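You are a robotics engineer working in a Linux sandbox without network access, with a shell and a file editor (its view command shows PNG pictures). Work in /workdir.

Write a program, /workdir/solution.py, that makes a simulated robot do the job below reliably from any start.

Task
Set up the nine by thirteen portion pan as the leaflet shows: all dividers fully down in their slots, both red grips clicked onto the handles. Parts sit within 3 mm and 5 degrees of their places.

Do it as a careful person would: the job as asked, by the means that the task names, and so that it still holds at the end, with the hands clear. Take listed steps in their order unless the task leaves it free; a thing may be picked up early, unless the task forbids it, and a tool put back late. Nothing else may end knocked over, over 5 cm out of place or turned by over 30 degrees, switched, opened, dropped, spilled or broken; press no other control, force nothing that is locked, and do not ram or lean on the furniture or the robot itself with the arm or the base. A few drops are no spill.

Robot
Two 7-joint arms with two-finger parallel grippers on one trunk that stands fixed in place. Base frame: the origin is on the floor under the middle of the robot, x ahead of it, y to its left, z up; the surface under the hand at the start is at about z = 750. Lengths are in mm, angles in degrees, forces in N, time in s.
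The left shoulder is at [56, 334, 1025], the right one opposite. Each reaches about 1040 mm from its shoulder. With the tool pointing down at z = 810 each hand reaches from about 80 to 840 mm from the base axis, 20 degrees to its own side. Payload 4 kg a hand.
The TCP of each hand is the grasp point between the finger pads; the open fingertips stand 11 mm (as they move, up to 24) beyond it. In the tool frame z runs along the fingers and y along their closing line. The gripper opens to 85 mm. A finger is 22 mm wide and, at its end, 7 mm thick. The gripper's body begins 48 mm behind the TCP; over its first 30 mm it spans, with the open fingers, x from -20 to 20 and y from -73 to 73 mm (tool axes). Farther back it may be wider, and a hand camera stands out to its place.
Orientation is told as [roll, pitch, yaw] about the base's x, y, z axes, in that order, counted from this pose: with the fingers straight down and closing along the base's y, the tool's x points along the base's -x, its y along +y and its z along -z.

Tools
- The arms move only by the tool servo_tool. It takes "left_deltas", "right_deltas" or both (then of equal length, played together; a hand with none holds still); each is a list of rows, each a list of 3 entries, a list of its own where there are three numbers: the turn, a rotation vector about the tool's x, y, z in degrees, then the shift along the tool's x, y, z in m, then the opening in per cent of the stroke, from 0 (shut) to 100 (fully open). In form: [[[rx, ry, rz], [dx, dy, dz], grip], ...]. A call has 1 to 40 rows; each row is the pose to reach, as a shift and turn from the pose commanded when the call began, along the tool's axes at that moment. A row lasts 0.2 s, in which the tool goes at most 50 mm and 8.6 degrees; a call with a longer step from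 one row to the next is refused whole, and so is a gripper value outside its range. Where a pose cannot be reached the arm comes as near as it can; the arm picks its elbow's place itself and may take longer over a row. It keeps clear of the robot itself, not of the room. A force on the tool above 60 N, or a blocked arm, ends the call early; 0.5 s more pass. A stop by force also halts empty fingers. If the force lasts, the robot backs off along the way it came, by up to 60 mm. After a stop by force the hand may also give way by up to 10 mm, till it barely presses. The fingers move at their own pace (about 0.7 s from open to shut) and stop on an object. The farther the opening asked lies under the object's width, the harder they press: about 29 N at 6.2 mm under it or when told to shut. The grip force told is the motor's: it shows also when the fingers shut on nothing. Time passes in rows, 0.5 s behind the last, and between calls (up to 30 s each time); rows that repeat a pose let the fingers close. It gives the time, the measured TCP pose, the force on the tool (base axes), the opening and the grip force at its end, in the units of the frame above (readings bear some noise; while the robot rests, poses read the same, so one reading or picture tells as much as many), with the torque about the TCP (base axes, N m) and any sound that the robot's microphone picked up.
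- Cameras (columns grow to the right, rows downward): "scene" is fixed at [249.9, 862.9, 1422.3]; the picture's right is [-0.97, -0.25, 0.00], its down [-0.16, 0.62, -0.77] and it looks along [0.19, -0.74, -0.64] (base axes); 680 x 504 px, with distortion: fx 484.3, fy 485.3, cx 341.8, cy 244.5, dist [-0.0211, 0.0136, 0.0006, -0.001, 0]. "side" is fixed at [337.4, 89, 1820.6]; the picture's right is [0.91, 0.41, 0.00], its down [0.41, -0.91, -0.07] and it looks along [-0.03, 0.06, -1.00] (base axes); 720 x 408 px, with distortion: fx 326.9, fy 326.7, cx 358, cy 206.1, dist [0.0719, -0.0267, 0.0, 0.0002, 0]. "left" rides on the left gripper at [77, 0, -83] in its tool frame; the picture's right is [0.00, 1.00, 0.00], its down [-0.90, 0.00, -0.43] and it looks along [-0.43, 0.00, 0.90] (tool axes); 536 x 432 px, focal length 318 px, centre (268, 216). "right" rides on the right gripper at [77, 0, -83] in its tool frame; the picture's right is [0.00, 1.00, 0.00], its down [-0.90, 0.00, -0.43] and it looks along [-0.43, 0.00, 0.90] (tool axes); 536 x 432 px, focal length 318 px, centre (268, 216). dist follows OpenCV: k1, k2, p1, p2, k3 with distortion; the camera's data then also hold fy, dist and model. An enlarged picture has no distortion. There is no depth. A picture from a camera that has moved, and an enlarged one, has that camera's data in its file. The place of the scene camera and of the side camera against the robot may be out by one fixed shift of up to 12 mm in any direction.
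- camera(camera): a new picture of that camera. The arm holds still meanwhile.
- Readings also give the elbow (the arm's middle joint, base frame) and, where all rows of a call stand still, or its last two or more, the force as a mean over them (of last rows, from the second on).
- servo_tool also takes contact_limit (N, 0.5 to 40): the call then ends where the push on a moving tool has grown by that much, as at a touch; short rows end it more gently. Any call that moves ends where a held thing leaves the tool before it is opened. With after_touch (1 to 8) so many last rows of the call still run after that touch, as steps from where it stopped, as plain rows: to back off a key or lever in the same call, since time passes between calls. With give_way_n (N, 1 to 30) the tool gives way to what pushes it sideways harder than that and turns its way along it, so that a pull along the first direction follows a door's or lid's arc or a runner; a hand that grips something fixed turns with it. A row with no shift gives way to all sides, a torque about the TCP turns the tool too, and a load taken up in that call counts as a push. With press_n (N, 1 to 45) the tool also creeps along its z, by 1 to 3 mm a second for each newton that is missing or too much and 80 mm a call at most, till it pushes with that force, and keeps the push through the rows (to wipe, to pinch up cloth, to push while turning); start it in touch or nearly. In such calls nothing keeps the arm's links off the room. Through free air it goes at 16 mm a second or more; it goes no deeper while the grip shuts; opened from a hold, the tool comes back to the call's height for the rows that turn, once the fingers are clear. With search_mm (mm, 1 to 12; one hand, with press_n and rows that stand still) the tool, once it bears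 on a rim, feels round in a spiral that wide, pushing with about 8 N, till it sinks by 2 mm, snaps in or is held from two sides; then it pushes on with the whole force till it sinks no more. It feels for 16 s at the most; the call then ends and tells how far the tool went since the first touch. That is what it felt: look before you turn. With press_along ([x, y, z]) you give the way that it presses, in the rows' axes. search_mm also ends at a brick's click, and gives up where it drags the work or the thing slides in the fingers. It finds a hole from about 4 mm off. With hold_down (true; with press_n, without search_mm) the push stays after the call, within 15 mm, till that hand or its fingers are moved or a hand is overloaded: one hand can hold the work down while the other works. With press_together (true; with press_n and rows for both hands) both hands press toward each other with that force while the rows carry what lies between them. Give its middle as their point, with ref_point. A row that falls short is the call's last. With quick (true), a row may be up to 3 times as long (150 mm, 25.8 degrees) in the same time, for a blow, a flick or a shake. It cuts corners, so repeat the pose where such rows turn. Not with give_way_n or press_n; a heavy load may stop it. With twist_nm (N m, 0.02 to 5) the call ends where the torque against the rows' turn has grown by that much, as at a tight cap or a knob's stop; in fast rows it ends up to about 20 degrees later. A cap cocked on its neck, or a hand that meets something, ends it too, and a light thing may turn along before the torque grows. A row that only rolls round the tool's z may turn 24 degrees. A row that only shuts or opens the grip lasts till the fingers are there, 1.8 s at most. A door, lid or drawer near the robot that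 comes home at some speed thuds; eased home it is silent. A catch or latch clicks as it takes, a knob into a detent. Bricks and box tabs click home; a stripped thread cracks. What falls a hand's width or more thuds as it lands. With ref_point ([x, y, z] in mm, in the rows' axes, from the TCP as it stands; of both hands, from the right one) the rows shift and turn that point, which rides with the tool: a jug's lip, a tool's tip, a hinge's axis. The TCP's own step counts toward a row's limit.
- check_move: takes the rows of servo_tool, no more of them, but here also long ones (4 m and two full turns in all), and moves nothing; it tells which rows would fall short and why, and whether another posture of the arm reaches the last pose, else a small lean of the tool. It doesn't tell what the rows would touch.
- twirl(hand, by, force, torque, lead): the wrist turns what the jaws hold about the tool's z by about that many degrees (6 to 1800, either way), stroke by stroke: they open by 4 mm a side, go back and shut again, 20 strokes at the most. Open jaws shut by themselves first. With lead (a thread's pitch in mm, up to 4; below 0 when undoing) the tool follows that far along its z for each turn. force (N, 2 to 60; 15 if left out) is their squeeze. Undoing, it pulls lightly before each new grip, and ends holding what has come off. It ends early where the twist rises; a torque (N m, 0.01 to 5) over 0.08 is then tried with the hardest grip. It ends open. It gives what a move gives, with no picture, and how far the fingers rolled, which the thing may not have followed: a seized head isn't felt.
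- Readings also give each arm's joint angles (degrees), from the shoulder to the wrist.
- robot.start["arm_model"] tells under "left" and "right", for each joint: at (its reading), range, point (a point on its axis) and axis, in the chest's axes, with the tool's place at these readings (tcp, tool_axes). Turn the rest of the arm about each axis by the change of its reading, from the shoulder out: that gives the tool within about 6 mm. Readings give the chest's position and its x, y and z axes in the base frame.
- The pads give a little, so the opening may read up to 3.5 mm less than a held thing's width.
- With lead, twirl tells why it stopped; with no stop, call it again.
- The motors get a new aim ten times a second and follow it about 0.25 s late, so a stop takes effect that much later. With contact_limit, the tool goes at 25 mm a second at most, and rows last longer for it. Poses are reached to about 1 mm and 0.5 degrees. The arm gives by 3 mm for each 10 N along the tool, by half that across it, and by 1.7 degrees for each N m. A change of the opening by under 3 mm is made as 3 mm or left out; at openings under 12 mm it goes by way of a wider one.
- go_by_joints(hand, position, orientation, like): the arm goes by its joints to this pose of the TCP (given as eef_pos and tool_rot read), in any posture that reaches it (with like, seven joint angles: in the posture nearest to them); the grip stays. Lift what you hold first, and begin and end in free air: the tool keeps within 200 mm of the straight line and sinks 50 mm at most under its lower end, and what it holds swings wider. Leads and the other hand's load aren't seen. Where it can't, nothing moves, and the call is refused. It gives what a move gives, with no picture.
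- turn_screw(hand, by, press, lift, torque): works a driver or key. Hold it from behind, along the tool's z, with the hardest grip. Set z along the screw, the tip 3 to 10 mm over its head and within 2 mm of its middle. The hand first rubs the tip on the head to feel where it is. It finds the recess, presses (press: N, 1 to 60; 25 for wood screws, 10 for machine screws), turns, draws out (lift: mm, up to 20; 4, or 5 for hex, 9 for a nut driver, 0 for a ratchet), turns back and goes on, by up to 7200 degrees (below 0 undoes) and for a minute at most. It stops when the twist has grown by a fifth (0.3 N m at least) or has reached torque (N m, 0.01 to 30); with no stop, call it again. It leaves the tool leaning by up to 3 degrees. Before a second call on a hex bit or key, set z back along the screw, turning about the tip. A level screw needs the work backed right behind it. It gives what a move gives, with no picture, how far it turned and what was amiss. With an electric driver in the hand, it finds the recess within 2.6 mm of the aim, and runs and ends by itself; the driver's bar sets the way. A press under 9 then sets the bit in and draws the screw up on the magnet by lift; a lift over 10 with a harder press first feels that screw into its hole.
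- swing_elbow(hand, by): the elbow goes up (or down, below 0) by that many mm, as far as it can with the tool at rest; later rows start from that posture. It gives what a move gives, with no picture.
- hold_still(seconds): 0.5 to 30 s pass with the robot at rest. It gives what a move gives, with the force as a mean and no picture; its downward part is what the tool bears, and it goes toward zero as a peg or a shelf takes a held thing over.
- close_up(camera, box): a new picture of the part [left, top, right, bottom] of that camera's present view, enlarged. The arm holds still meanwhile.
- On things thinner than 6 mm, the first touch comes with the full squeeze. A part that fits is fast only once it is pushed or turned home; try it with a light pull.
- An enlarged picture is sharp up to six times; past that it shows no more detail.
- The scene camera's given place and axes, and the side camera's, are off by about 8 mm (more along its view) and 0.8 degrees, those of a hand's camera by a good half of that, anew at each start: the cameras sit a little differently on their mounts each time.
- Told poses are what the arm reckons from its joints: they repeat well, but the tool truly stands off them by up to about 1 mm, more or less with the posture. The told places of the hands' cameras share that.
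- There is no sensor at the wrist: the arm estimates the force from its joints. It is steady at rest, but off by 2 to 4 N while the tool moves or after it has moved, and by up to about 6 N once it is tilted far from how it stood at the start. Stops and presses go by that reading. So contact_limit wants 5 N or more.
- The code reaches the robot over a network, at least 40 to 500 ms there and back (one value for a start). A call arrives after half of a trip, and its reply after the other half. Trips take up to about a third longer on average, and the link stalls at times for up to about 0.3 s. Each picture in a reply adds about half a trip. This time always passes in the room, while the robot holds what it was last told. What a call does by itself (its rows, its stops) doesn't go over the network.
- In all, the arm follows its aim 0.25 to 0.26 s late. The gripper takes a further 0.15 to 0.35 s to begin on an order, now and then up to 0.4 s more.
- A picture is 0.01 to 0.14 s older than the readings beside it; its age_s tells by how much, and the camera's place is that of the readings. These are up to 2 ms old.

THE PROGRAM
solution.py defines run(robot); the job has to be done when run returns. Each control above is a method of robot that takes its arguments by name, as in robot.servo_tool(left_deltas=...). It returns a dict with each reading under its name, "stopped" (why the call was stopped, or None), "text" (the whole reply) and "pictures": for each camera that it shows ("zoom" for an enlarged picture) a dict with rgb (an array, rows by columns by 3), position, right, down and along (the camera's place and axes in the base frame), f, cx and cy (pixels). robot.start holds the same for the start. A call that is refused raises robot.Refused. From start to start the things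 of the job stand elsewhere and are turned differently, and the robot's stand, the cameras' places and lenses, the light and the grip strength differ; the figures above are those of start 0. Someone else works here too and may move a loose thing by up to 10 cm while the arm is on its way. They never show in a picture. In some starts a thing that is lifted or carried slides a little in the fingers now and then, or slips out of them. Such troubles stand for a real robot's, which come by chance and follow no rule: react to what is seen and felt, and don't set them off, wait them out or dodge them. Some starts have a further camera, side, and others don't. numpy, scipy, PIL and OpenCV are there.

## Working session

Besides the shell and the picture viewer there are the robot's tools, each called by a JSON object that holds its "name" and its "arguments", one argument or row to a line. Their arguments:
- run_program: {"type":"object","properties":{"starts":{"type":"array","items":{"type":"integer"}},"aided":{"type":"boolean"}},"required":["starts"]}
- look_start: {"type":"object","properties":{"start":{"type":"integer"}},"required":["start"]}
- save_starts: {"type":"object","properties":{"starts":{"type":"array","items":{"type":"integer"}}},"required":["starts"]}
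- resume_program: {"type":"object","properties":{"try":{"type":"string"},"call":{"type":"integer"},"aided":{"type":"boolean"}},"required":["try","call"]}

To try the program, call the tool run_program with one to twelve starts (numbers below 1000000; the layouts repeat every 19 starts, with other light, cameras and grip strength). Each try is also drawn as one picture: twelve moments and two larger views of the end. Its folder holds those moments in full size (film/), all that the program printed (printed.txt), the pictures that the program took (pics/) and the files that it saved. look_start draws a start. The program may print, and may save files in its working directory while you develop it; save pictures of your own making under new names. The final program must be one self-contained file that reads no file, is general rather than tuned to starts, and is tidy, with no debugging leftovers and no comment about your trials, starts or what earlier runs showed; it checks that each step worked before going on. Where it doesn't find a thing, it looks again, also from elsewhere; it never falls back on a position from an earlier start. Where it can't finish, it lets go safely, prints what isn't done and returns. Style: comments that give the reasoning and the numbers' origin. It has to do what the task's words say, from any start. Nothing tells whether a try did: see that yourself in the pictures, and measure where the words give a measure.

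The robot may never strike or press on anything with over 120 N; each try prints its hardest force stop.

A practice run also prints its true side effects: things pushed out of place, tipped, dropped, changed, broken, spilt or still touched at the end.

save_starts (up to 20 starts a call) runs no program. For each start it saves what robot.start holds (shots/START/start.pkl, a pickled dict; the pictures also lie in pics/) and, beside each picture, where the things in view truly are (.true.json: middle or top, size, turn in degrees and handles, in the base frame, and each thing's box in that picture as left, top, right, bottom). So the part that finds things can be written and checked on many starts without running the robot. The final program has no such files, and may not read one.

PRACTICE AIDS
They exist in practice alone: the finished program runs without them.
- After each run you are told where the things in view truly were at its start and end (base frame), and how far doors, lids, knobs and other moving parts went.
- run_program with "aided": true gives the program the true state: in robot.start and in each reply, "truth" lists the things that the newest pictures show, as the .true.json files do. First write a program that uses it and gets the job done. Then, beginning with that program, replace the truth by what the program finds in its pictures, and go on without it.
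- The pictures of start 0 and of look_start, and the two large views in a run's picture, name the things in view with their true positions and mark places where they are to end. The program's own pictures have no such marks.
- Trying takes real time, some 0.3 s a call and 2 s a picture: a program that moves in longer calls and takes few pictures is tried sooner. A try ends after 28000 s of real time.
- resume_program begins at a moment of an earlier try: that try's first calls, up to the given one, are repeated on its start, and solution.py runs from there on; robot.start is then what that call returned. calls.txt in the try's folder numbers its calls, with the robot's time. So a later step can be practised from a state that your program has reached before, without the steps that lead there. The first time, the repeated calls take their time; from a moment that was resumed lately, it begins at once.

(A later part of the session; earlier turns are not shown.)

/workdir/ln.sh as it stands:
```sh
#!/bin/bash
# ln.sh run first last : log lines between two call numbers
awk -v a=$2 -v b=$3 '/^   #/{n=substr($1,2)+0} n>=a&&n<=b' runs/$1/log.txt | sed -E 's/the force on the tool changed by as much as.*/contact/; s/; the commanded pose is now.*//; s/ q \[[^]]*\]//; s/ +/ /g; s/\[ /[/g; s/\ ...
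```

{"name": "run_program", "arguments": {
  "starts": [131],
  "aided": true
}}

```text
start 131: the program ran to its end; ended at 2377 s after 1021 calls; force stops 0; side effects: none; picture: runs/025_start131/film.png
truly, at the start (base frame, mm): portion pan middle [595.0, 93.0, 789.0], turned -90.0 degrees; long divider middle [545.0, 426.0, 793.0], turned 0.0 degrees; long divider middle [545.0, 386.0, 793.0], turned 0.0 degrees; long divider middle [545.0, 346.0, 793.0], turned 0.0 degrees; short divider middle [487.0, -157.0, 793.0], turned 0.0 degrees; short divider middle [487.0, -187.0, 793.0], turned 0.0 degrees; short divider middle [487.0, -217.0, 793.0], turned 0.0 degrees; short divider middle [487.0, -247.0, 793.0], turned 0.0 degrees; short divider middle [487.0, -277.0, 793.0], turned 0.0 degrees; short divider middle [487.0, -307.0, 793.0], turned 0.0 degrees; silicone grip middle [409.0, 116.0, 771.0], turned -90.0 degrees; silicone grip middle [407.0, -64.0, 771.0], turned -37.0 degrees; short divider holder middle [487.0, -232.0, 773.0], turned -90.0 degrees; beech pastry board middle [545.0, 71.0, 756.0], turned -90.0 degrees; long divider holder middle [545.0, 386.0, 773.0], turned -90.0 degrees
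truly, at the end (base frame, mm): portion pan middle [596.0, 94.0, 789.0], turned -90.0 degrees; long divider middle [539.0, 94.0, 789.0], turned -90.0 degrees; long divider middle [596.0, 94.0, 789.0], turned -90.0 degrees; long divider middle [654.0, 94.0, 789.0], turned 90.0 degrees; short divider middle [596.0, 212.0, 789.0], turned 0.0 degrees; short divider middle [596.0, 164.0, 789.0], turned 0.0 degrees; short divider middle [596.0, 118.0, 789.0], turned 0.0 degrees; short divider middle [597.0, 69.0, 789.0], turned 0.0 degrees; short divider middle [596.0, 23.0, 789.0], turned 180.0 degrees; short divider middle [597.0, -24.0, 789.0], turned 0.0 degrees; silicone grip middle [409.0, 117.0, 771.0], turned -89.0 degrees; silicone grip middle [420.0, 68.0, 771.0], turned -45.0 degrees; plastic measure middle [610.0, -634.0, 753.0], turned 178.0 degrees; long divider holder middle [545.0, 386.0, 773.0], turned -90.0 degrees
ht one; trying again
a short divider slipped out of the right hand; trying again
a short divider slipped out of the right hand; trying again
the fingers missed the short divider; trying again
a short divider slipped out of the right hand; trying again
the grip is no longer where it was; trying again
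the grip is no longer where it was; trying again
the grip is no longer where it was; trying again
the grip is no longer where it was; trying again
the grip is no longer where it was; trying again
the grip is no longer where it was; trying again
the grip is no longer where it was; trying again
the grip is no longer where it was; trying again
the grip is no longer where it was; trying again
the grip is no longer where it was; trying again
the grip is no longer where it was; trying again
Stopped, as the grip is no longer where it was. Not in place: 0 x long divider, 0 x short divider, 2 x grip.
```

```bash
cd /workdir && awk '/^   #/{n=$1} /^(SEEN|DRAG|PICK grip|FORCED|CLEAR|last look.*\] [0-9.]+$)|again/{print n, $0}' runs/025_start131/log.txt | sed -E "s/ divider//; s/'//g; s/ +/ /g; s/\[ /[/g" | sed -n 1,42p | cut -c1-130; n=$(awk '/^   #/{n=$1} /^CLEAR/{print substr(n,2)}' runs/025_start131/log.txt | head -1); ./ln.sh 025_start131 $((n+12)) $((n+26)) 120
```

```text
#42 FORCED DROP row 10 of 17
#43 a long slipped out of the left hand; trying again
#61 SEEN long [27.9 88.5 37.9] x [0.4 -0.9 -0.2] z [0.9 0.4 0.1] 0.84 err [2 2 -1] tilt 85
#79 the other arm is in the way of the right one; trying again
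#95 the other arm is in the way of the right one; trying again
#115 SEEN long [-0.7 0.6 54.5] x [-0.9 -0.5 -0. ] z [-0.5 0.9 0. ] 0.85 err [2 1 0] tilt 90
#310 FORCED DROP row 4 of 6
#311 a short slipped out of the right hand; trying again
#330 SEEN short [-108.3 -310.6 30.1] x [-1. 0. -0.] z [-0. 0. 1.] 0.66 err [1 1 -1] tilt 0
#409 FORCED DROP row 5 of 13
#410 a short slipped out of the right hand; trying again
#429 SEEN short [-51.5 -191.2 1.2] x [1. 0. 0.] z [-0. 1. -0.] 0.77 err [2 2 0] tilt 90
#429 DRAG right [-79.4 -29.9 -17.2] 0 [67. -11.6 0. ]
#454 SEEN short [14.9 -200.3 2.1] x [1. 0. -0.] z [-0. 1. -0.] 0.75 err [1 2 1] tilt 90
#454 CLEAR LANE [-186. -151.8 9.5]
#465 SEEN grip [-188.9 -156.5 9.5] x [0.6 0.8 -0. ] z [0. -0. 1.] 0.77 err [1 2 1] tilt 0
#465 PICK grip right [408.3 -61.8 771.5] {roll: 0, along: 0, lean: 0, depth: 16.5, skew: 0}
#467 last look [0.1 -0.6 -0. ] 0.91
#498 SEEN short [14.9 -200.3 1.8] x [1. 0. -0.] z [-0. 1. -0.] 0.75 err [1 2 1] tilt 90
#498 DRAG right [-79.5 -29.9 -17.3] 0 [-148. -1.2 0. ]
#531 SEEN short [-134.3 -199.6 1.5] x [1. -0. 0.] z [0. 1. 0.] 0.81 err [2 2 0] tilt 90
#531 DRAG right [0. -28. 0.2] 0 [5.2 6.1 0. ]
#564 SEEN short [-127. -192.7 1.8] x [-1. 0. -0.] z [0. 1. 0.] 0.81 err [1 2 1] tilt 90
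#602 SEEN short [1.8 -0.1 52.9] x [-1. 0.2 -0. ] z [0.2 1. 0. ] 0.77 err [1 2 0] tilt 87
#614 the fingers missed the short; trying again
#637 SEEN short [1.2 -1.2 52.8] x [-1. 0.2 -0. ] z [0.2 1. 0. ] 0.79 err [1 2 0] tilt 87
#664 a short slipped out of the right hand; trying again
#690 SEEN short [2.6 14.8 52.5] x [1. 0.1 0. ] z [-0.1 1. -0. ] 0.91 err [1 2 0] tilt 90
#787 SEEN grip [-217.9 -170. 167. ] x [0.3 0.3 0.9] z [0.4 0.8 -0.4] 1.0 err [-40 -143 158] tilt 0
#787 PICK grip right [379.6 -75.3 929. ] {roll: 180, along: 34, lean: -45, depth: 16.5, skew: 0}
#789 last look [0. 0. 0.] 0
#789 the grip is no longer where it was; trying again
#806 SEEN grip [-210.3 -158.9 160.8] x [-0.1 -0. 1. ] z [-0. 1. 0.] 1.0 err [-33 -132 152] tilt 0
#808 PICK grip left [387.1 -64.1 922.8] {roll: 0, along: 0, lean: 30, depth: 16.5, skew: 0}
#811 last look [0. 0. 0.] 0
#811 the grip is no longer where it was; trying again
#829 SEEN grip [-215.6 -180.8 215.4] x [0.3 -0.5 0.8] z [-0.5 0.7 0.6] 1.0 err [-38 -154 206] tilt 0
#829 PICK grip right [381.6 -85.8 977.4] {roll: 0, along: 0, lean: -10, depth: 16.5, skew: 0}
#831 last look [0. 0. 0.] 0
#831 the grip is no longer where it was; trying again
#848 SEEN grip [-215.6 -180.8 215.5] x [-0.2 -0.6 0.8] z [0.5 0.6 0.6] 1.0 err [-38 -154 206] tilt 0
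#850 PICK grip left [381.8 -85.9 977.5] {roll: 0, along: 0, lean: 10, depth: 16.5, skew: 0}
 #466 1054s r [409.3 -64.1 844. ] [-2 0 -128] F [0 -1 0] w 34.6 
 #467 close_up right [125, 96, 410, 326] 
last look [0.1 -0.6 -0. ] 0.91
 #468 1055s r [409.5 -64.2 824.9] [-2 0 -127] F [0 0 2] w 34.6 
 #469 1057s r [408.2 -63.8 788.7] [-2 0 -127] F [0 0 2] w 34.6 cl7 
 #470 1059s r [408.2 -63.8 788.8] [-2 0 -127] F [0 0 2] w 19.1 
 #471 1063s r [408.4 -63.9 868.8] [-2 0 -127] F [1 -1 -2] w 19.1 cl20 
 #472 1065s r [420.2 68.9 815.9] [0 0 -135] F [1 -1 0] w 19.1 
 #473 1068s r [420.6 68.5 789.2] [0 0 -135] F [0 0 2] w 19.1 cl6 ["stopped in row 12 (right hand): contact
 #474 1070s r [420.6 68.4 789.2] [0 0 -135] F [0 0 2] w 34.6 
 #475 1071s r [420.4 68. 849.3] [0 0 -135] F [0 0 -2] w 34.6 
 #476 1075s r [532.5 63.5 1034.2] [0 26 180] F [0 0 -2] w 85.3 
 #477 camera right 
pan moved [-0.3 0. ] -0.06
 #478 1079s r [442. -307.2 1038.9] [0 26 180] F [-2 2 0] w 85.3 
 #479 camera right 
RACK short divider 1 of 1
 #480 1082s r [418.9 -602.2 1059.4] [0 0 -180] F [0 1 0] w 85.3 
```

```bash
cd /workdir && sed -n 1,58p src/e_grips.py; sed -n 90,130p src/e_grips.py
```

```text
# ---------------------------------------------------------------- the red grips

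def is_red(rgb):
    """A grip has about as much blue as green, also where strong light turns it pink; wood has far more green."""
    red, green, blue = np.moveaxis(rgb, -1, 0)
    return (green < 0.27 * red + 0.66 * blue - 2) & (np.maximum(green, blue) < 0.66 * red - 6)


@functools.lru_cache(8)
def red_patches(view):
    """Outlines (pixels) of the red patches, each set onto the steepest change of colour."""
    rgb = cv2.GaussianBlur(view.rgb, (0, 0), 0.8)
    redness = np.sqrt(rgb[..., 0] + 4) - np.sqrt(rgb[..., 1] + 4)
    red = cv2.morphologyEx(is_red(rgb).astype(np.uint8), cv2.MORPH_OPEN, np.ones((3, 3), np.uint8))
    patches, offsets = [], span(-3.5, 3.5, 0.5)
    for outline in cv2.findContours(red, cv2.RETR_EXTERNAL, cv2.CHAIN_APPROX_NONE)[0]:
        if len(outline) > 30:
            pixels = outline[:, 0].astype(float)
            outward = unit(np.roll(pixels, 3, 0) - np.roll(pixels, -3, 0))[:, ::-1] * [1, -1]
            profiles = sample(redness, pixels[:, None] + offsets[:, None] * outward[:, None])
            patches.append(pixels + peaks(-np.gradient(profiles, axis=1), offsets)[0][:, None] * outward)
    return patches


def red_places(view, pan):
    """Rough poses of the grip-sized red patches round the pan, the largest first."""
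    found = []
    for outline in red_patches(view):
        points = view.on_level(outline, BOARD_Z + 25)
        middle = points.mean(0)
        area = cv2.contourArea(points[:, :2].astype(np.float32))
        x, y, _ = put(inv(pan), middle)
        # The leaflet behind the pan has red drawings, and there are red things beyond the board.
        if 350 < area < 4500 and -330 < x < 150 and abs(y) < 470:
            along = np.linalg.svd(points - middle, full_matrices=False)[2][0]
            found.append((area, level([*middle[:2], BOARD_Z + GRIP.size[2]], bearing(along))))
    return [pose for _, pose in sorted(found, key=lambda item: -item[0])]


def outside(corners, pixels):
    """How far each pixel lies outside the convex hull of the corners; below 0 inside."""
    corners = corners[cv2.convexHull(corners.astype(np.float32), returnPoints=False)[:, 0]]
    normals = unit(np.roll(corners, -1, 0) - corners)[:, ::-1] * [1, -1]
    return (pixels @ normals.T - (corners * normals).sum(1)).max(1)


def outside_grip(view, pose, pixels, squash=1):
    """How far (mm) each pixel lies outside the red of a grip at this pose; its channel may look red or black."""
    distance = np.min([outside(view.pixels(put(pose, piece * squash)), pixels) for piece in GRIP_PIECES], 0)
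    eye = put(inv(pose), view.eye)
    for facing, corners in GRIP_MOUTHS:
        if (eye - corners[0]) @ facing > 5:
            distance = np.maximum(distance, -np.maximum(outside(view.pixels(put(pose, corners * squash)), pixels), 0))
    return distance * norm(eye) / view.focal()


def channel_contrast(pose, views):
    """How plainly the views show the channel where this pose has it, on the grip's end faces."""
    mouth = grid([0], both(0, 1.6), (-7, -5.5, -4, -2.5))
    solid = np.r_[grid([0], both(0, 2, 4), (4.5, 6.5)), grid([0], both(6, 7.5), (-5, -2, 1))]
    total = 0
    for view, end in itertools.product(views, (-45 * X, 45 * X)):
        pixels = [view.pixels(put(pose, points + end)) for points in (mouth, solid)]
        facing = unit(put(inv(pose), view.eye) - end) @ unit(end)
        if facing > 0.25 and all(view.shows(part).all() for part in pixels):
            inner, outer = (np.sqrt(sample(cv2.blur(view.rgb, (3, 3)), part) + 4) for part in pixels)
            colour = np.median(outer, 0)
            total += facing * np.log((norm(inner - colour).mean() + 0.2) / (norm(outer - colour).mean() + 0.2))
    return total


def seek_grip(views, near):
    """The pose of a grip that lies in any way near this point, and the share of the outline that it explains."""
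    squares, sums, planes = np.eye(3) * 1e-3, near * 1e-3, [UP * 0.1]
    for view in views:
        pixels = grip_outline(view, frame(near), 30)
        if len(pixels) > 30:
            # Its middle lies on the ray through the patch's middle, its length in the plane of the patch's length.
            middle = pixels.mean(0)
            ray, aside = view.rays([middle, middle + 50 * np.linalg.svd(pixels - middle, full_matrices=False)[2][0]])
            square = np.eye(3) - np.outer(ray, ray)
            squares, sums = squares + square, sums + square @ view.eye
            planes.append(unit(np.cross(ray, aside)))
    along = np.linalg.svd(np.array(planes))[2][-1]
    across = unit(np.cross(UP + 0.01 * X, along))
    guess = frame(np.linalg.solve(squares, sums), np.array([along, across, np.cross(along, across)]).T)
    doubt = np.array([8, 8, 8, 20, 10, 10])
    rough = max((fit_grip(guess @ frame(R=turn(X * roll)), views, doubt, 15) for roll in range(0, 360, 45)),
                key=lambda fit: fit[1])[0]
    # Its section is nearly square, so it takes the channel to tell which side is up.
    upright = rough @ frame(R=turn(X * upright_skew(rough)))
    fits = [fit_grip(pose @ frame(R=turn(X * roll)), views, doubt)
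            for pose in (rough, upright) for roll in range(0, 360, 90)]
    print("rolls", [(round(pose[2, 2], 1), round(share, 2), round(channel_contrast(pose, views), 2)) for pose, share in fits])  # DEV
    # In doubt it lies on a flat side, and most likely the right way up.
    return max(fits, key=lambda fit: fit[1] + channel_contrast(fit[0], views)
               + 0.3 * (abs(upright_skew(fit[0])) < 15) + 0.5 * (fit[0][2, 2] > 0.8))
```

```bash
cd /workdir && ./ln.sh 025_start131 770 788 100 | grep -v servo | grep -E "camera|close|SEEN"; python rp.py 4 400 025_start131:775,783,785,787
```

```text
 #772 camera right 
 #774 camera right 
 #776 camera left 
 #778 camera right 
 #780 camera right 
 #782 close_up right [136, 47, 396, 257] 
 #785 close_up right [137, 48, 387, 249] 
 #787 close_up right [156, 48, 395, 240] 
SEEN grip [-217.9 -170. 167. ] x [0.3 0.3 0.9] z [0.4 0.8 -0.4] 1.0 err [-40 -143 158] tilt 0Traceback (most recent call last):
  File "/workdir/rp.py", line 29, in <module>
    for n in (ns.split(',') if ns else P): ims.append(P[int(n)][1]['rgb'][...,::-1]); names.append(f'{d} {n}')
                                                      ~^^^^^^^^
KeyError: 775
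```

View /workdir/v/a.png

```text
The path /workdir/v/a.png does not exist. Please provide a valid path.
```

```bash
cd /workdir && python rp.py 4 400 025_start131:774,776,778,780,782,785,787
```

```text
(no output)
```

View /workdir/v/a.png

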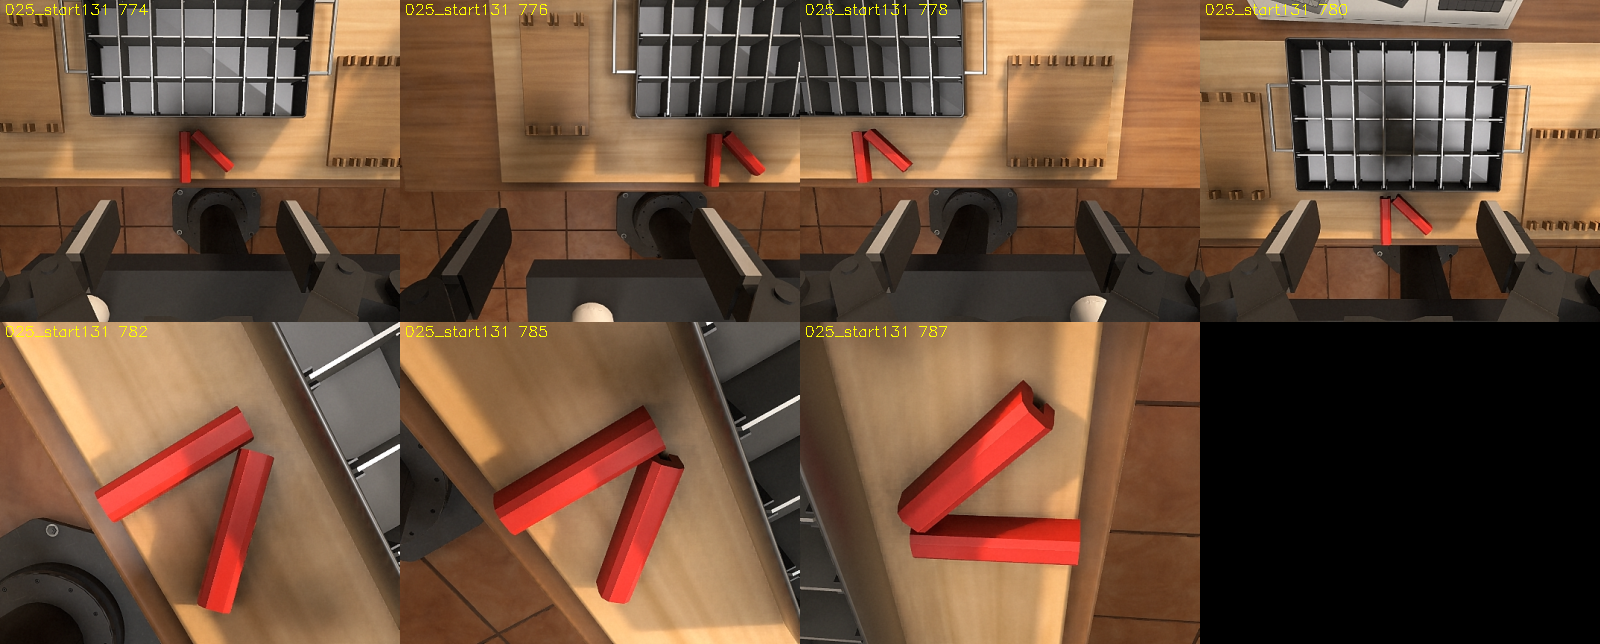

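```bash
cd /workdir && ls && wc -l src/*.py && cat src/e_grips.py
```

```text
__pycache__
build.sh
e1.py
e2.py
e3.py
e4.py
e5.py
e6.py
e7.py
ed.py
held
key.sh
lg.sh
lint.py
ln.sh
off.py
old
pics
pk.py
replay.py
rp.py
runs
shots
solution.py
src
start0
t10.py
t11.py
t12.py
t13.py
t14.py
t15.py
t16.py
t17.py
t18.py
t19.py
t2.py
t20.py
t21.py
t22.py
t23.py
t24.py
t25.py
t26.py
t27.py
t28.py
t29.py
t3.py
t30.py
t31.py
t32.py
t33.py
t34.py
t35.py
t36.py
t37.py
t38.py
t4.py
t5.py
t6.py
t7.py
t8.py
t9.py
txt.py
txt2.py
v
   120 src/a_head.py
   150 src/a_parts.py
   305 src/b_motion.py
   230 src/c_view.py
   188 src/d_plates.py
    82 src/d_seek.py
    47 src/dev.py
   130 src/e_grips.py
   304 src/f_plan.py
   699 src/g_job.py
    16 src/x_data.py
    17 src/x_dump.py
    25 src/x_force.py
     9 src/x_loop.py
    56 src/x_pinch.py
    18 src/x_raise.py
  2396 total


# ---------------------------------------------------------------- the red grips

def is_red(rgb):
    """A grip has about as much blue as green, also where strong light turns it pink; wood has far more green."""
    red, green, blue = np.moveaxis(rgb, -1, 0)
    return (green < 0.27 * red + 0.66 * blue - 2) & (np.maximum(green, blue) < 0.66 * red - 6)


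@functools.lru_cache(8)
def red_patches(view):
    """Outlines (pixels) of the red patches, each set onto the steepest change of colour."""
    rgb = cv2.GaussianBlur(view.rgb, (0, 0), 0.8)
    redness = np.sqrt(rgb[..., 0] + 4) - np.sqrt(rgb[..., 1] + 4)
    red = cv2.morphologyEx(is_red(rgb).astype(np.uint8), cv2.MORPH_OPEN, np.ones((3, 3), np.uint8))
    patches, offsets = [], span(-3.5, 3.5, 0.5)
    for outline in cv2.findContours(red, cv2.RETR_EXTERNAL, cv2.CHAIN_APPROX_NONE)[0]:
        if len(outline) > 30:
            pixels = outline[:, 0].astype(float)
            outward = unit(np.roll(pixels, 3, 0) - np.roll(pixels, -3, 0))[:, ::-1] * [1, -1]
            profiles = sample(redness, pixels[:, None] + offsets[:, None] * outward[:, None])
            patches.append(pixels + peaks(-np.gradient(profiles, axis=1), offsets)[0][:, None] * outward)
    return patches


def red_places(view, pan):
    """Rough poses of the grip-sized red patches round the pan, the largest first."""
    found = []
    for outline in red_patches(view):
        points = view.on_level(outline, BOARD_Z + 25)
        middle = points.mean(0)
        area = cv2.contourArea(points[:, :2].astype(np.float32))
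        x, y, _ = put(inv(pan), middle)
        # The leaflet behind the pan has red drawings, and there are red things beyond the board.
        if 350 < area < 4500 and -330 < x < 150 and abs(y) < 470:
            along = np.linalg.svd(points - middle, full_matrices=False)[2][0]
            found.append((area, level([*middle[:2], BOARD_Z + GRIP.size[2]], bearing(along))))
    return [pose for _, pose in sorted(found, key=lambda item: -item[0])]


def outside(corners, pixels):
    """How far each pixel lies outside the convex hull of the corners; below 0 inside."""
    corners = corners[cv2.convexHull(corners.astype(np.float32), returnPoints=False)[:, 0]]
    normals = unit(np.roll(corners, -1, 0) - corners)[:, ::-1] * [1, -1]
    return (pixels @ normals.T - (corners * normals).sum(1)).max(1)


def outside_grip(view, pose, pixels, squash=1):
    """How far (mm) each pixel lies outside the red of a grip at this pose; its channel may look red or black."""
    distance = np.min([outside(view.pixels(put(pose, piece * squash)), pixels) for piece in GRIP_PIECES], 0)
    eye = put(inv(pose), view.eye)
    for facing, corners in GRIP_MOUTHS:
        if (eye - corners[0]) @ facing > 5:
            distance = np.maximum(distance, -np.maximum(outside(view.pixels(put(pose, corners * squash)), pixels), 0))
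    return distance * norm(eye) / view.focal()


def grip_outline(view, guess, reach):
    """Outline pixels of the patches that come within reach (mm) of the guessed grip, except at the fingers."""
    patches = [pixels for pixels in red_patches(view) if np.median(outside_grip(view, guess, pixels)) < reach]
    pixels = np.concatenate(patches + [np.zeros((0, 2))])
    pixels = pixels[view.shows(pixels)]
    return pixels[::len(pixels) // 200 + 1]


def fit_grip(guess, views, doubt, reach=8, squash=1):
    """The grip's pose from its red outline, and the share of that outline which it explains.

    squash scales its three sizes, for the rubber gives between the fingers.
    """
    outlines = [(view, grip_outline(view, guess, reach)) for view in views]
    if sum(len(pixels) for _, pixels in outlines) < 40:
        return guess, 0

    def misses(d):
        return np.concatenate([outside_grip(view, nudged(guess, d), pixels, squash) for view, pixels in outlines])

    def residuals(d):
        # An outline inside the grip's own may just be the edge of something in front of it.
        miss = misses(d)
        return np.r_[np.where(miss > 0, miss, -np.log1p(np.abs(miss))), 0.5 * d / doubt]

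    d = np.zeros(6)
    for loss, scale in (("soft_l1", 1.0), ("cauchy", 0.4)):
        d = least_squares(residuals, d, loss=loss, f_scale=scale, max_nfev=20).x
    return nudged(guess, d), np.exp(-(misses(d) / 0.8) ** 2).mean()


def channel_contrast(pose, views):
    """How plainly the views show the channel where this pose has it, on the grip's end faces."""
    mouth = grid([0], both(0, 1.6), (-7, -5.5, -4, -2.5))
    solid = np.r_[grid([0], both(0, 2, 4), (4.5, 6.5)), grid([0], both(6, 7.5), (-5, -2, 1))]
    total = 0
    for view, end in itertools.product(views, (-45 * X, 45 * X)):
        pixels = [view.pixels(put(pose, points + end)) for points in (mouth, solid)]
        facing = unit(put(inv(pose), view.eye) - end) @ unit(end)
        if facing > 0.25 and all(view.shows(part).all() for part in pixels):
            inner, outer = (np.sqrt(sample(cv2.blur(view.rgb, (3, 3)), part) + 4) for part in pixels)
            colour = np.median(outer, 0)
            total += facing * np.log((norm(inner - colour).mean() + 0.2) / (norm(outer - colour).mean() + 0.2))
    return total


def seek_grip(views, near):
    """The pose of a grip that lies in any way near this point, and the share of the outline that it explains."""
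    squares, sums, planes = np.eye(3) * 1e-3, near * 1e-3, [UP * 0.1]
    for view in views:
        pixels = grip_outline(view, frame(near), 30)
        if len(pixels) > 30:
            # Its middle lies on the ray through the patch's middle, its length in the plane of the patch's length.
            middle = pixels.mean(0)
            ray, aside = view.rays([middle, middle + 50 * np.linalg.svd(pixels - middle, full_matrices=False)[2][0]])
            square = np.eye(3) - np.outer(ray, ray)
            squares, sums = squares + square, sums + square @ view.eye
            planes.append(unit(np.cross(ray, aside)))
    along = np.linalg.svd(np.array(planes))[2][-1]
    across = unit(np.cross(UP + 0.01 * X, along))
    guess = frame(np.linalg.solve(squares, sums), np.array([along, across, np.cross(along, across)]).T)
    doubt = np.array([8, 8, 8, 20, 10, 10])
    rough = max((fit_grip(guess @ frame(R=turn(X * roll)), views, doubt, 15) for roll in range(0, 360, 45)),
                key=lambda fit: fit[1])[0]
    # Its section is nearly square, so it takes the channel to tell which side is up.
    upright = rough @ frame(R=turn(X * upright_skew(rough)))
    fits = [fit_grip(pose @ frame(R=turn(X * roll)), views, doubt)
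            for pose in (rough, upright) for roll in range(0, 360, 90)]
    print("rolls", [(round(pose[2, 2], 1), round(share, 2), round(channel_contrast(pose, views), 2)) for pose, share in fits])  # DEV
    # In doubt it lies on a flat side, and most likely the right way up.
    return max(fits, key=lambda fit: fit[1] + channel_contrast(fit[0], views)
               + 0.3 * (abs(upright_skew(fit[0])) < 15) + 0.5 * (fit[0][2, 2] > 0.8))
```

```bash
cd /workdir && cat src/a_head.py src/a_parts.py
```

```text
"""Sets up the portion pan as its leaflet shows: three long dividers, six short ones, two red grips.

The slots leave about a millimetre of play, less than the cameras' told places are off. So the hand
cameras are first calibrated on the pan's rim, and while one hand lowers a divider the other one
watches it. Each divider is then felt to be down at both ends; each grip has to be heard to click and
seen on its handle. A part that slips or is moved is sought in the pictures and taken from where it lies.

Lengths are in mm, angles in degrees, forces in N; poses are 4 x 4 matrices in the base frame.
The weights in the costs only rank choices; what must not happen is ruled out by separate limits.
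"""
import copy
import functools
import itertools

import cv2
import numpy as np
from scipy import ndimage
from scipy.optimize import least_squares
from scipy.spatial import ConvexHull, cKDTree
from scipy.spatial.transform import Rotation

X, Y, UP = np.eye(3)


class Trouble(Exception):
    """A step did not work out."""


class Dropped(Trouble):
    """The fingers have lost what they held."""

    def __init__(self, message, hand):
        super().__init__(message)
        self.hand = hand


# ---------------------------------------------------------------- geometry

def turn(vector):
    """Rotation matrix of a rotation vector in degrees."""
    return cv2.Rodrigues(np.radians(np.asarray(vector, float)))[0]


def turn_vector(R):
    return Rotation.from_matrix(R).as_rotvec(degrees=True)


def frame(p=(0, 0, 0), R=np.eye(3)):
    T = np.eye(4)
    T[:3, :3], T[:3, 3] = R, p
    return T


def level(p, yaw):
    """Pose of a thing that stands level, turned by yaw."""
    return frame(p, turn(UP * yaw))


def inv(T):
    return frame(-T[:3, :3].T @ T[:3, 3], T[:3, :3].T)


def put(T, points):
    """Points given in the frame T, in the frame that T is given in."""
    return np.asarray(points, float) @ T[:3, :3].T + T[:3, 3]


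def shifted(T, by):
    """T moved along the base's axes."""
    return frame(T[:3, 3] + by, T[:3, :3])


def nudged(T, d):
    """T moved by d[:3] along and turned by d[3:] about its own axes."""
    return T @ frame(d[:3], turn(d[3:6]))


def gap(A, B):
    """Distance and angle between two poses."""
    return norm(A[:3, 3] - B[:3, 3]), norm(turn_vector(A[:3, :3].T @ B[:3, :3]))


def norm(v):
    return np.linalg.norm(v, axis=-1)


def unit(v):
    return v / np.maximum(norm(v), 1e-9)[..., None]


def wrap(angle, period=360):
    return (angle + period / 2) % period - period / 2


def bearing(v):
    return np.degrees(np.arctan2(v[..., 1], v[..., 0]))


def tilt(direction):
    """Angle of a unit vector from straight down."""
    return np.degrees(np.arccos(np.clip(-direction[..., 2], -1, 1)))


def grid(*axes):
    return np.array(list(itertools.product(*axes)), float)


def span(low, high, step):
    """From low to high, both included."""
    return np.arange(low, high + step / 2, step)


def both(*values):
    """The values and their negatives."""
    return sorted({s * v for v in values for s in (-1, 1)})


HALF_TURN = level([0, 0, 0], 180)


# ---------------------------------------------------------------- the gripper

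TOOL_DOWN = np.diag([-1.0, 1.0, -1.0])  # the tool's axes at roll, pitch, yaw = 0
CAMERA_LEAN = 25.5                      # from the tool's z towards the fingers
CAMERA = frame([77, 0, -83], turn(-Y * CAMERA_LEAN) @ turn(UP * 90))  # right, down, along; in the tool's frame
PICTURE, FOCAL = np.array([536.0, 432.0]), 318.0
STROKE = 85.0
FINGER_HALF = 11.0


def pointing(yaw, lean=0):
    """Tool axes: fingers down, then leaned towards the camera's side."""
    return turn(UP * yaw) @ turn(Y * lean) @ TOOL_DOWN


def tip_length(width):
    """How far the fingertips stand beyond the TCP (felt on the board at these openings)."""
    return np.interp(width, [0, 16, 30, 46, 56, 66, 85], [24, 24.4, 23.7, 21.6, 19.7, 17.6, 11])


def from_corner(R):
    """From the lower corner of a leaning fingertip to the tip's middle, for these tool axes."""
    return R[:, 0] * FINGER_HALF * np.sign(np.round(R[2, 0], 3))


def gripper_pieces(width):
    """The gripper as convex pieces (corner points, tool frame), measured in its camera's pictures."""
    tip, y = tip_length(width), width / 2
    shapes = [(FINGER_HALF, [(y, tip), (y + 7, tip), (y + 9, tip - 30), (y + 13, tip - 38), (y, tip - 38)]),
              (14, [(y, tip - 38), (y + 13, tip - 36), (y + 32, tip - 47), (y + 32, tip - 58), (y, tip - 52)]),
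              (20, [(y + 1, tip - 42), (y + 14, tip - 42), (y + 32, tip - 55), (73, -68), (73, -95), (5, -95)])]
    pieces = [np.array([[s * x, side * a, b] for a, b in outline for s in (-1, 1)])
              for x, outline in shapes for side in (-1, 1)]
    return pieces + [grid((-22, 22), (-40, 40), (-80, -48)),      # palm
                     grid((-45, 45), (-45, 45), (-310, -78)),     # body and wrist
                     grid((-80, 80), (-45, 45), (-230, -105)),    # what stands out from them
                     grid((45, 102), (-20, 20), (-125, -74))]     # the camera


@functools.lru_cache(None)
def gripper_skin(width):
    """Points all over the gripper, closest on the fingers."""
    skin = []
    for piece, pitch in zip(gripper_pieces(width), [3, 3, 4, 4, 5, 5, 5, 14, 14, 6]):
        for a, b, c in piece[ConvexHull(piece).simplices]:
            shares = np.linspace(0, 1, int(norm(np.array([b - a, c - a])).max() / pitch * 1.5) + 2)
            uv = grid(shares, shares)
            points = a + uv[uv.sum(1) < 1.001] @ [b - a, c - a]
            skin.append(np.c_[points, np.floor(points / pitch), np.full(len(points), pitch)])
    skin = np.concatenate(skin)
    thinned = skin[np.unique(skin[:, 3:], axis=0, return_index=True)[1], :3]
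    return np.concatenate([thinned] + gripper_pieces(width))


# ---------------------------------------------------------------- the parts
# Sizes as measured in the hand cameras' pictures and by touch.

TABLE_Z = 750.0
BOARD_Z = TABLE_Z + 12
# The pan's frame lies on the board, under the pan's middle, with y from handle to handle.
RIM = np.array([116.0, 166.5])    # half sizes of the middle line of its 3 mm wall
RIM_TOP, PAN_FLOOR = 54.0, 4.0
BOARD_FRONT = -230.0              # x of the board's near edge, where the table ends as well
HANDLE_Y, HANDLE_Z, HANDLE_HALF = 200.0, 46.5, 50.0
# A part's frame lies in its middle, with x along it and z to the side that ends on top.
HALF_HEIGHT, HALF_THICK = 23.0, 1.0
RACK_TOP = BOARD_Z + 54           # top edge of a divider that stands in its rack
LONG_AT = (np.arange(3) - 1) * 229 / 4      # the slots divide the inside evenly
SHORT_AT = (np.arange(6) - 2.5) * 330 / 7


class Hold:
    """A way to hold a part; pose is the tool's in the part's frame.

    roll is the side that the fingers come from (0: its top), along their place on it,
    lean their slant lengthwise, and depth how far past that side the tips reach.
    """

    def __init__(self, size, roll, along, lean, facing, depth, width=None):
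        self.roll, self.along, self.lean, self.depth = roll, along, lean, depth
        across, towards = size[[2, 1]] if roll % 180 else size[[1, 2]]
        self.width = 2 * across if width is None else width
        self.pinch = self.width > 40  # a divider from edge to edge
        self.shallow = self.pinch and depth < 3  # and off what it lies flat on
        self.opening = self.width + (10 if self.pinch else 14)
        self.closed = self.width - 9 if self.pinch else 0  # the full squeeze needs 6.2 mm
        side, R = turn(X * roll), pointing(180 if facing > 0 else 0, lean)
        tips = np.array([along, 0, towards - depth]) + from_corner(R) * [self.shallow, 0, 1]
        self.pose = frame(side @ (tips - R[:, 2] * tip_length(self.width)), side @ R)
        self.middle = side @ [along, 0, towards - depth / 2]  # of what the pads cover


class Kind:
    """One sort of part: its half sizes, its places in the pan's frame, and the ways to hold it."""

    def __init__(self, name, size, slots, holds):
        self.name, self.size, self.half, self.slots = name, np.array(size), size[0], slots
        self.corners = grid(*[(-v, v) for v in size])
        # Points all through it, short of its sides by what a measured pose may be off.
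        self.cloud = grid(*[np.linspace(-v, v, int(v / 1.5) + 1) for v in np.maximum(self.size - 2.5, 0)])
        self.holds = [Hold(self.size, *row) for rows in holds for row in itertools.product(*rows)]


class Divider(Kind):
    """A notched sheet; points and outward sample its outline, and places are where the fingers may sit."""

    def __init__(self, name, length, notches, notch_side, slots, pitch, places):
        a, h = length / 2, HALF_HEIGHT
        unbroken = [at for at in both(0, 6, 12, 18, 26) if np.abs(notches - at).min() > 10]
        super().__init__(name, (a, HALF_THICK, h), slots, [
            ((0, 180), places, (-20, -10, 0, 5, 10, 15, 20, 25, 35), (1, -1), (25, 15)),
            ((90, -90), both(0, 6, 12, 18, 26, 36, 50), both(0, 12, 24), (1, -1), [11]),
            # Flat fingertips slide over a 2 mm edge; their corners hold it, the better the more they lean.
            ((90, -90), unbroken, both(15, 25, 35), (1, -1), [2])])
        self.pitch = pitch  # in its rack
        corners = [(-a + 3, h), (-a, h - 3), (-a, 3 - h), (3 - a, -h),
                   (a - 3, -h), (a, 3 - h), (a, h - 3), (a - 3, h)]
        for at in notches[::-1]:  # 3.2 wide, half the height deep, with a 9.5 wide mouth
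            corners += [(at + 4.75, h), (at + 1.6, h - 5), (at + 1.6, 0),
                        (at - 1.6, 0), (at - 1.6, h - 5), (at - 4.75, h)]
        points, outward = [], []
        for (x0, z0), (x1, z1) in zip(corners, corners[1:] + corners[:1]):
            size = np.hypot(x1 - x0, z1 - z0)
            # The few edges across the divider are sampled closely: only they fix it lengthwise.
            count = int(size / (6 if z0 == z1 else 2.5))
            for share in (np.arange(count) + 0.5) / max(count, 1):
                points.append([x0 + share * (x1 - x0), 0, (z0 + share * (z1 - z0)) * notch_side])
                outward.append([(z1 - z0) / size, 0, (x0 - x1) / size * notch_side])
        self.points, self.outward = np.array(points), np.array(outward)
        self.lengthwise = np.abs(self.outward[:, 0]) < 0.01


# The slots are listed from far to near as seen from the rack, so nothing is carried over a filled one.
LONG = Divider("long divider", 328, SHORT_AT, 1,
               [level([x, 0, PAN_FLOOR + HALF_HEIGHT], 90) for x in LONG_AT[::-1]],
               40, both(0, 14, 30, 47, 62, 94, 125))
SHORT = Divider("short divider", 227, LONG_AT, -1,
                [level([0, y, PAN_FLOOR + HALF_HEIGHT], 0) for y in SHORT_AT[::-1]],
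                30, both(0, 12, 21, 28.6, 36, 57, 80))
# Clicked on, a grip's middle is 3.5 mm over the handle's wire.
GRIP = Kind("grip", (45, 10, 9.5), [level([0, y, HANDLE_Z + 3.5], 0) for y in both(HANDLE_Y)],
            [((0, 90, 180, -90), both(0, 12, 22, 34), both(0, 10, 20, 30, 45), (1, -1), (16.5, 11))])
# Its section as three convex pieces (y, z): the rounded back and the channel's two lips.
GRIP_PIECES = [np.array([[x, y, z] for y, z in section for x in (-45, 45)]) for section in (
    [(-10, 1.2), (10, 1.2), (9, 6.5), (5, 9.5), (-5, 9.5), (-9, 6.5)],
    [(-10, -9.5), (-4.8, -9.5), (-3.3, -7), (-3.3, 8), (-9, 6.5), (-10, 1.2)],
    [(10, -9.5), (4.8, -9.5), (3.3, -7), (3.3, 8), (9, 6.5), (10, 1.2)])]
# Where the channel is open: the way it faces, and its corners.
GRIP_MOUTHS = [(s * X, grid([45 * s], (-3.5, 3.5), (-9.5, 1.2))) for s in (-1, 1)] + [
    (-UP, grid((-45, 45), (-3.5, 3.5), [-9.5]))]
```

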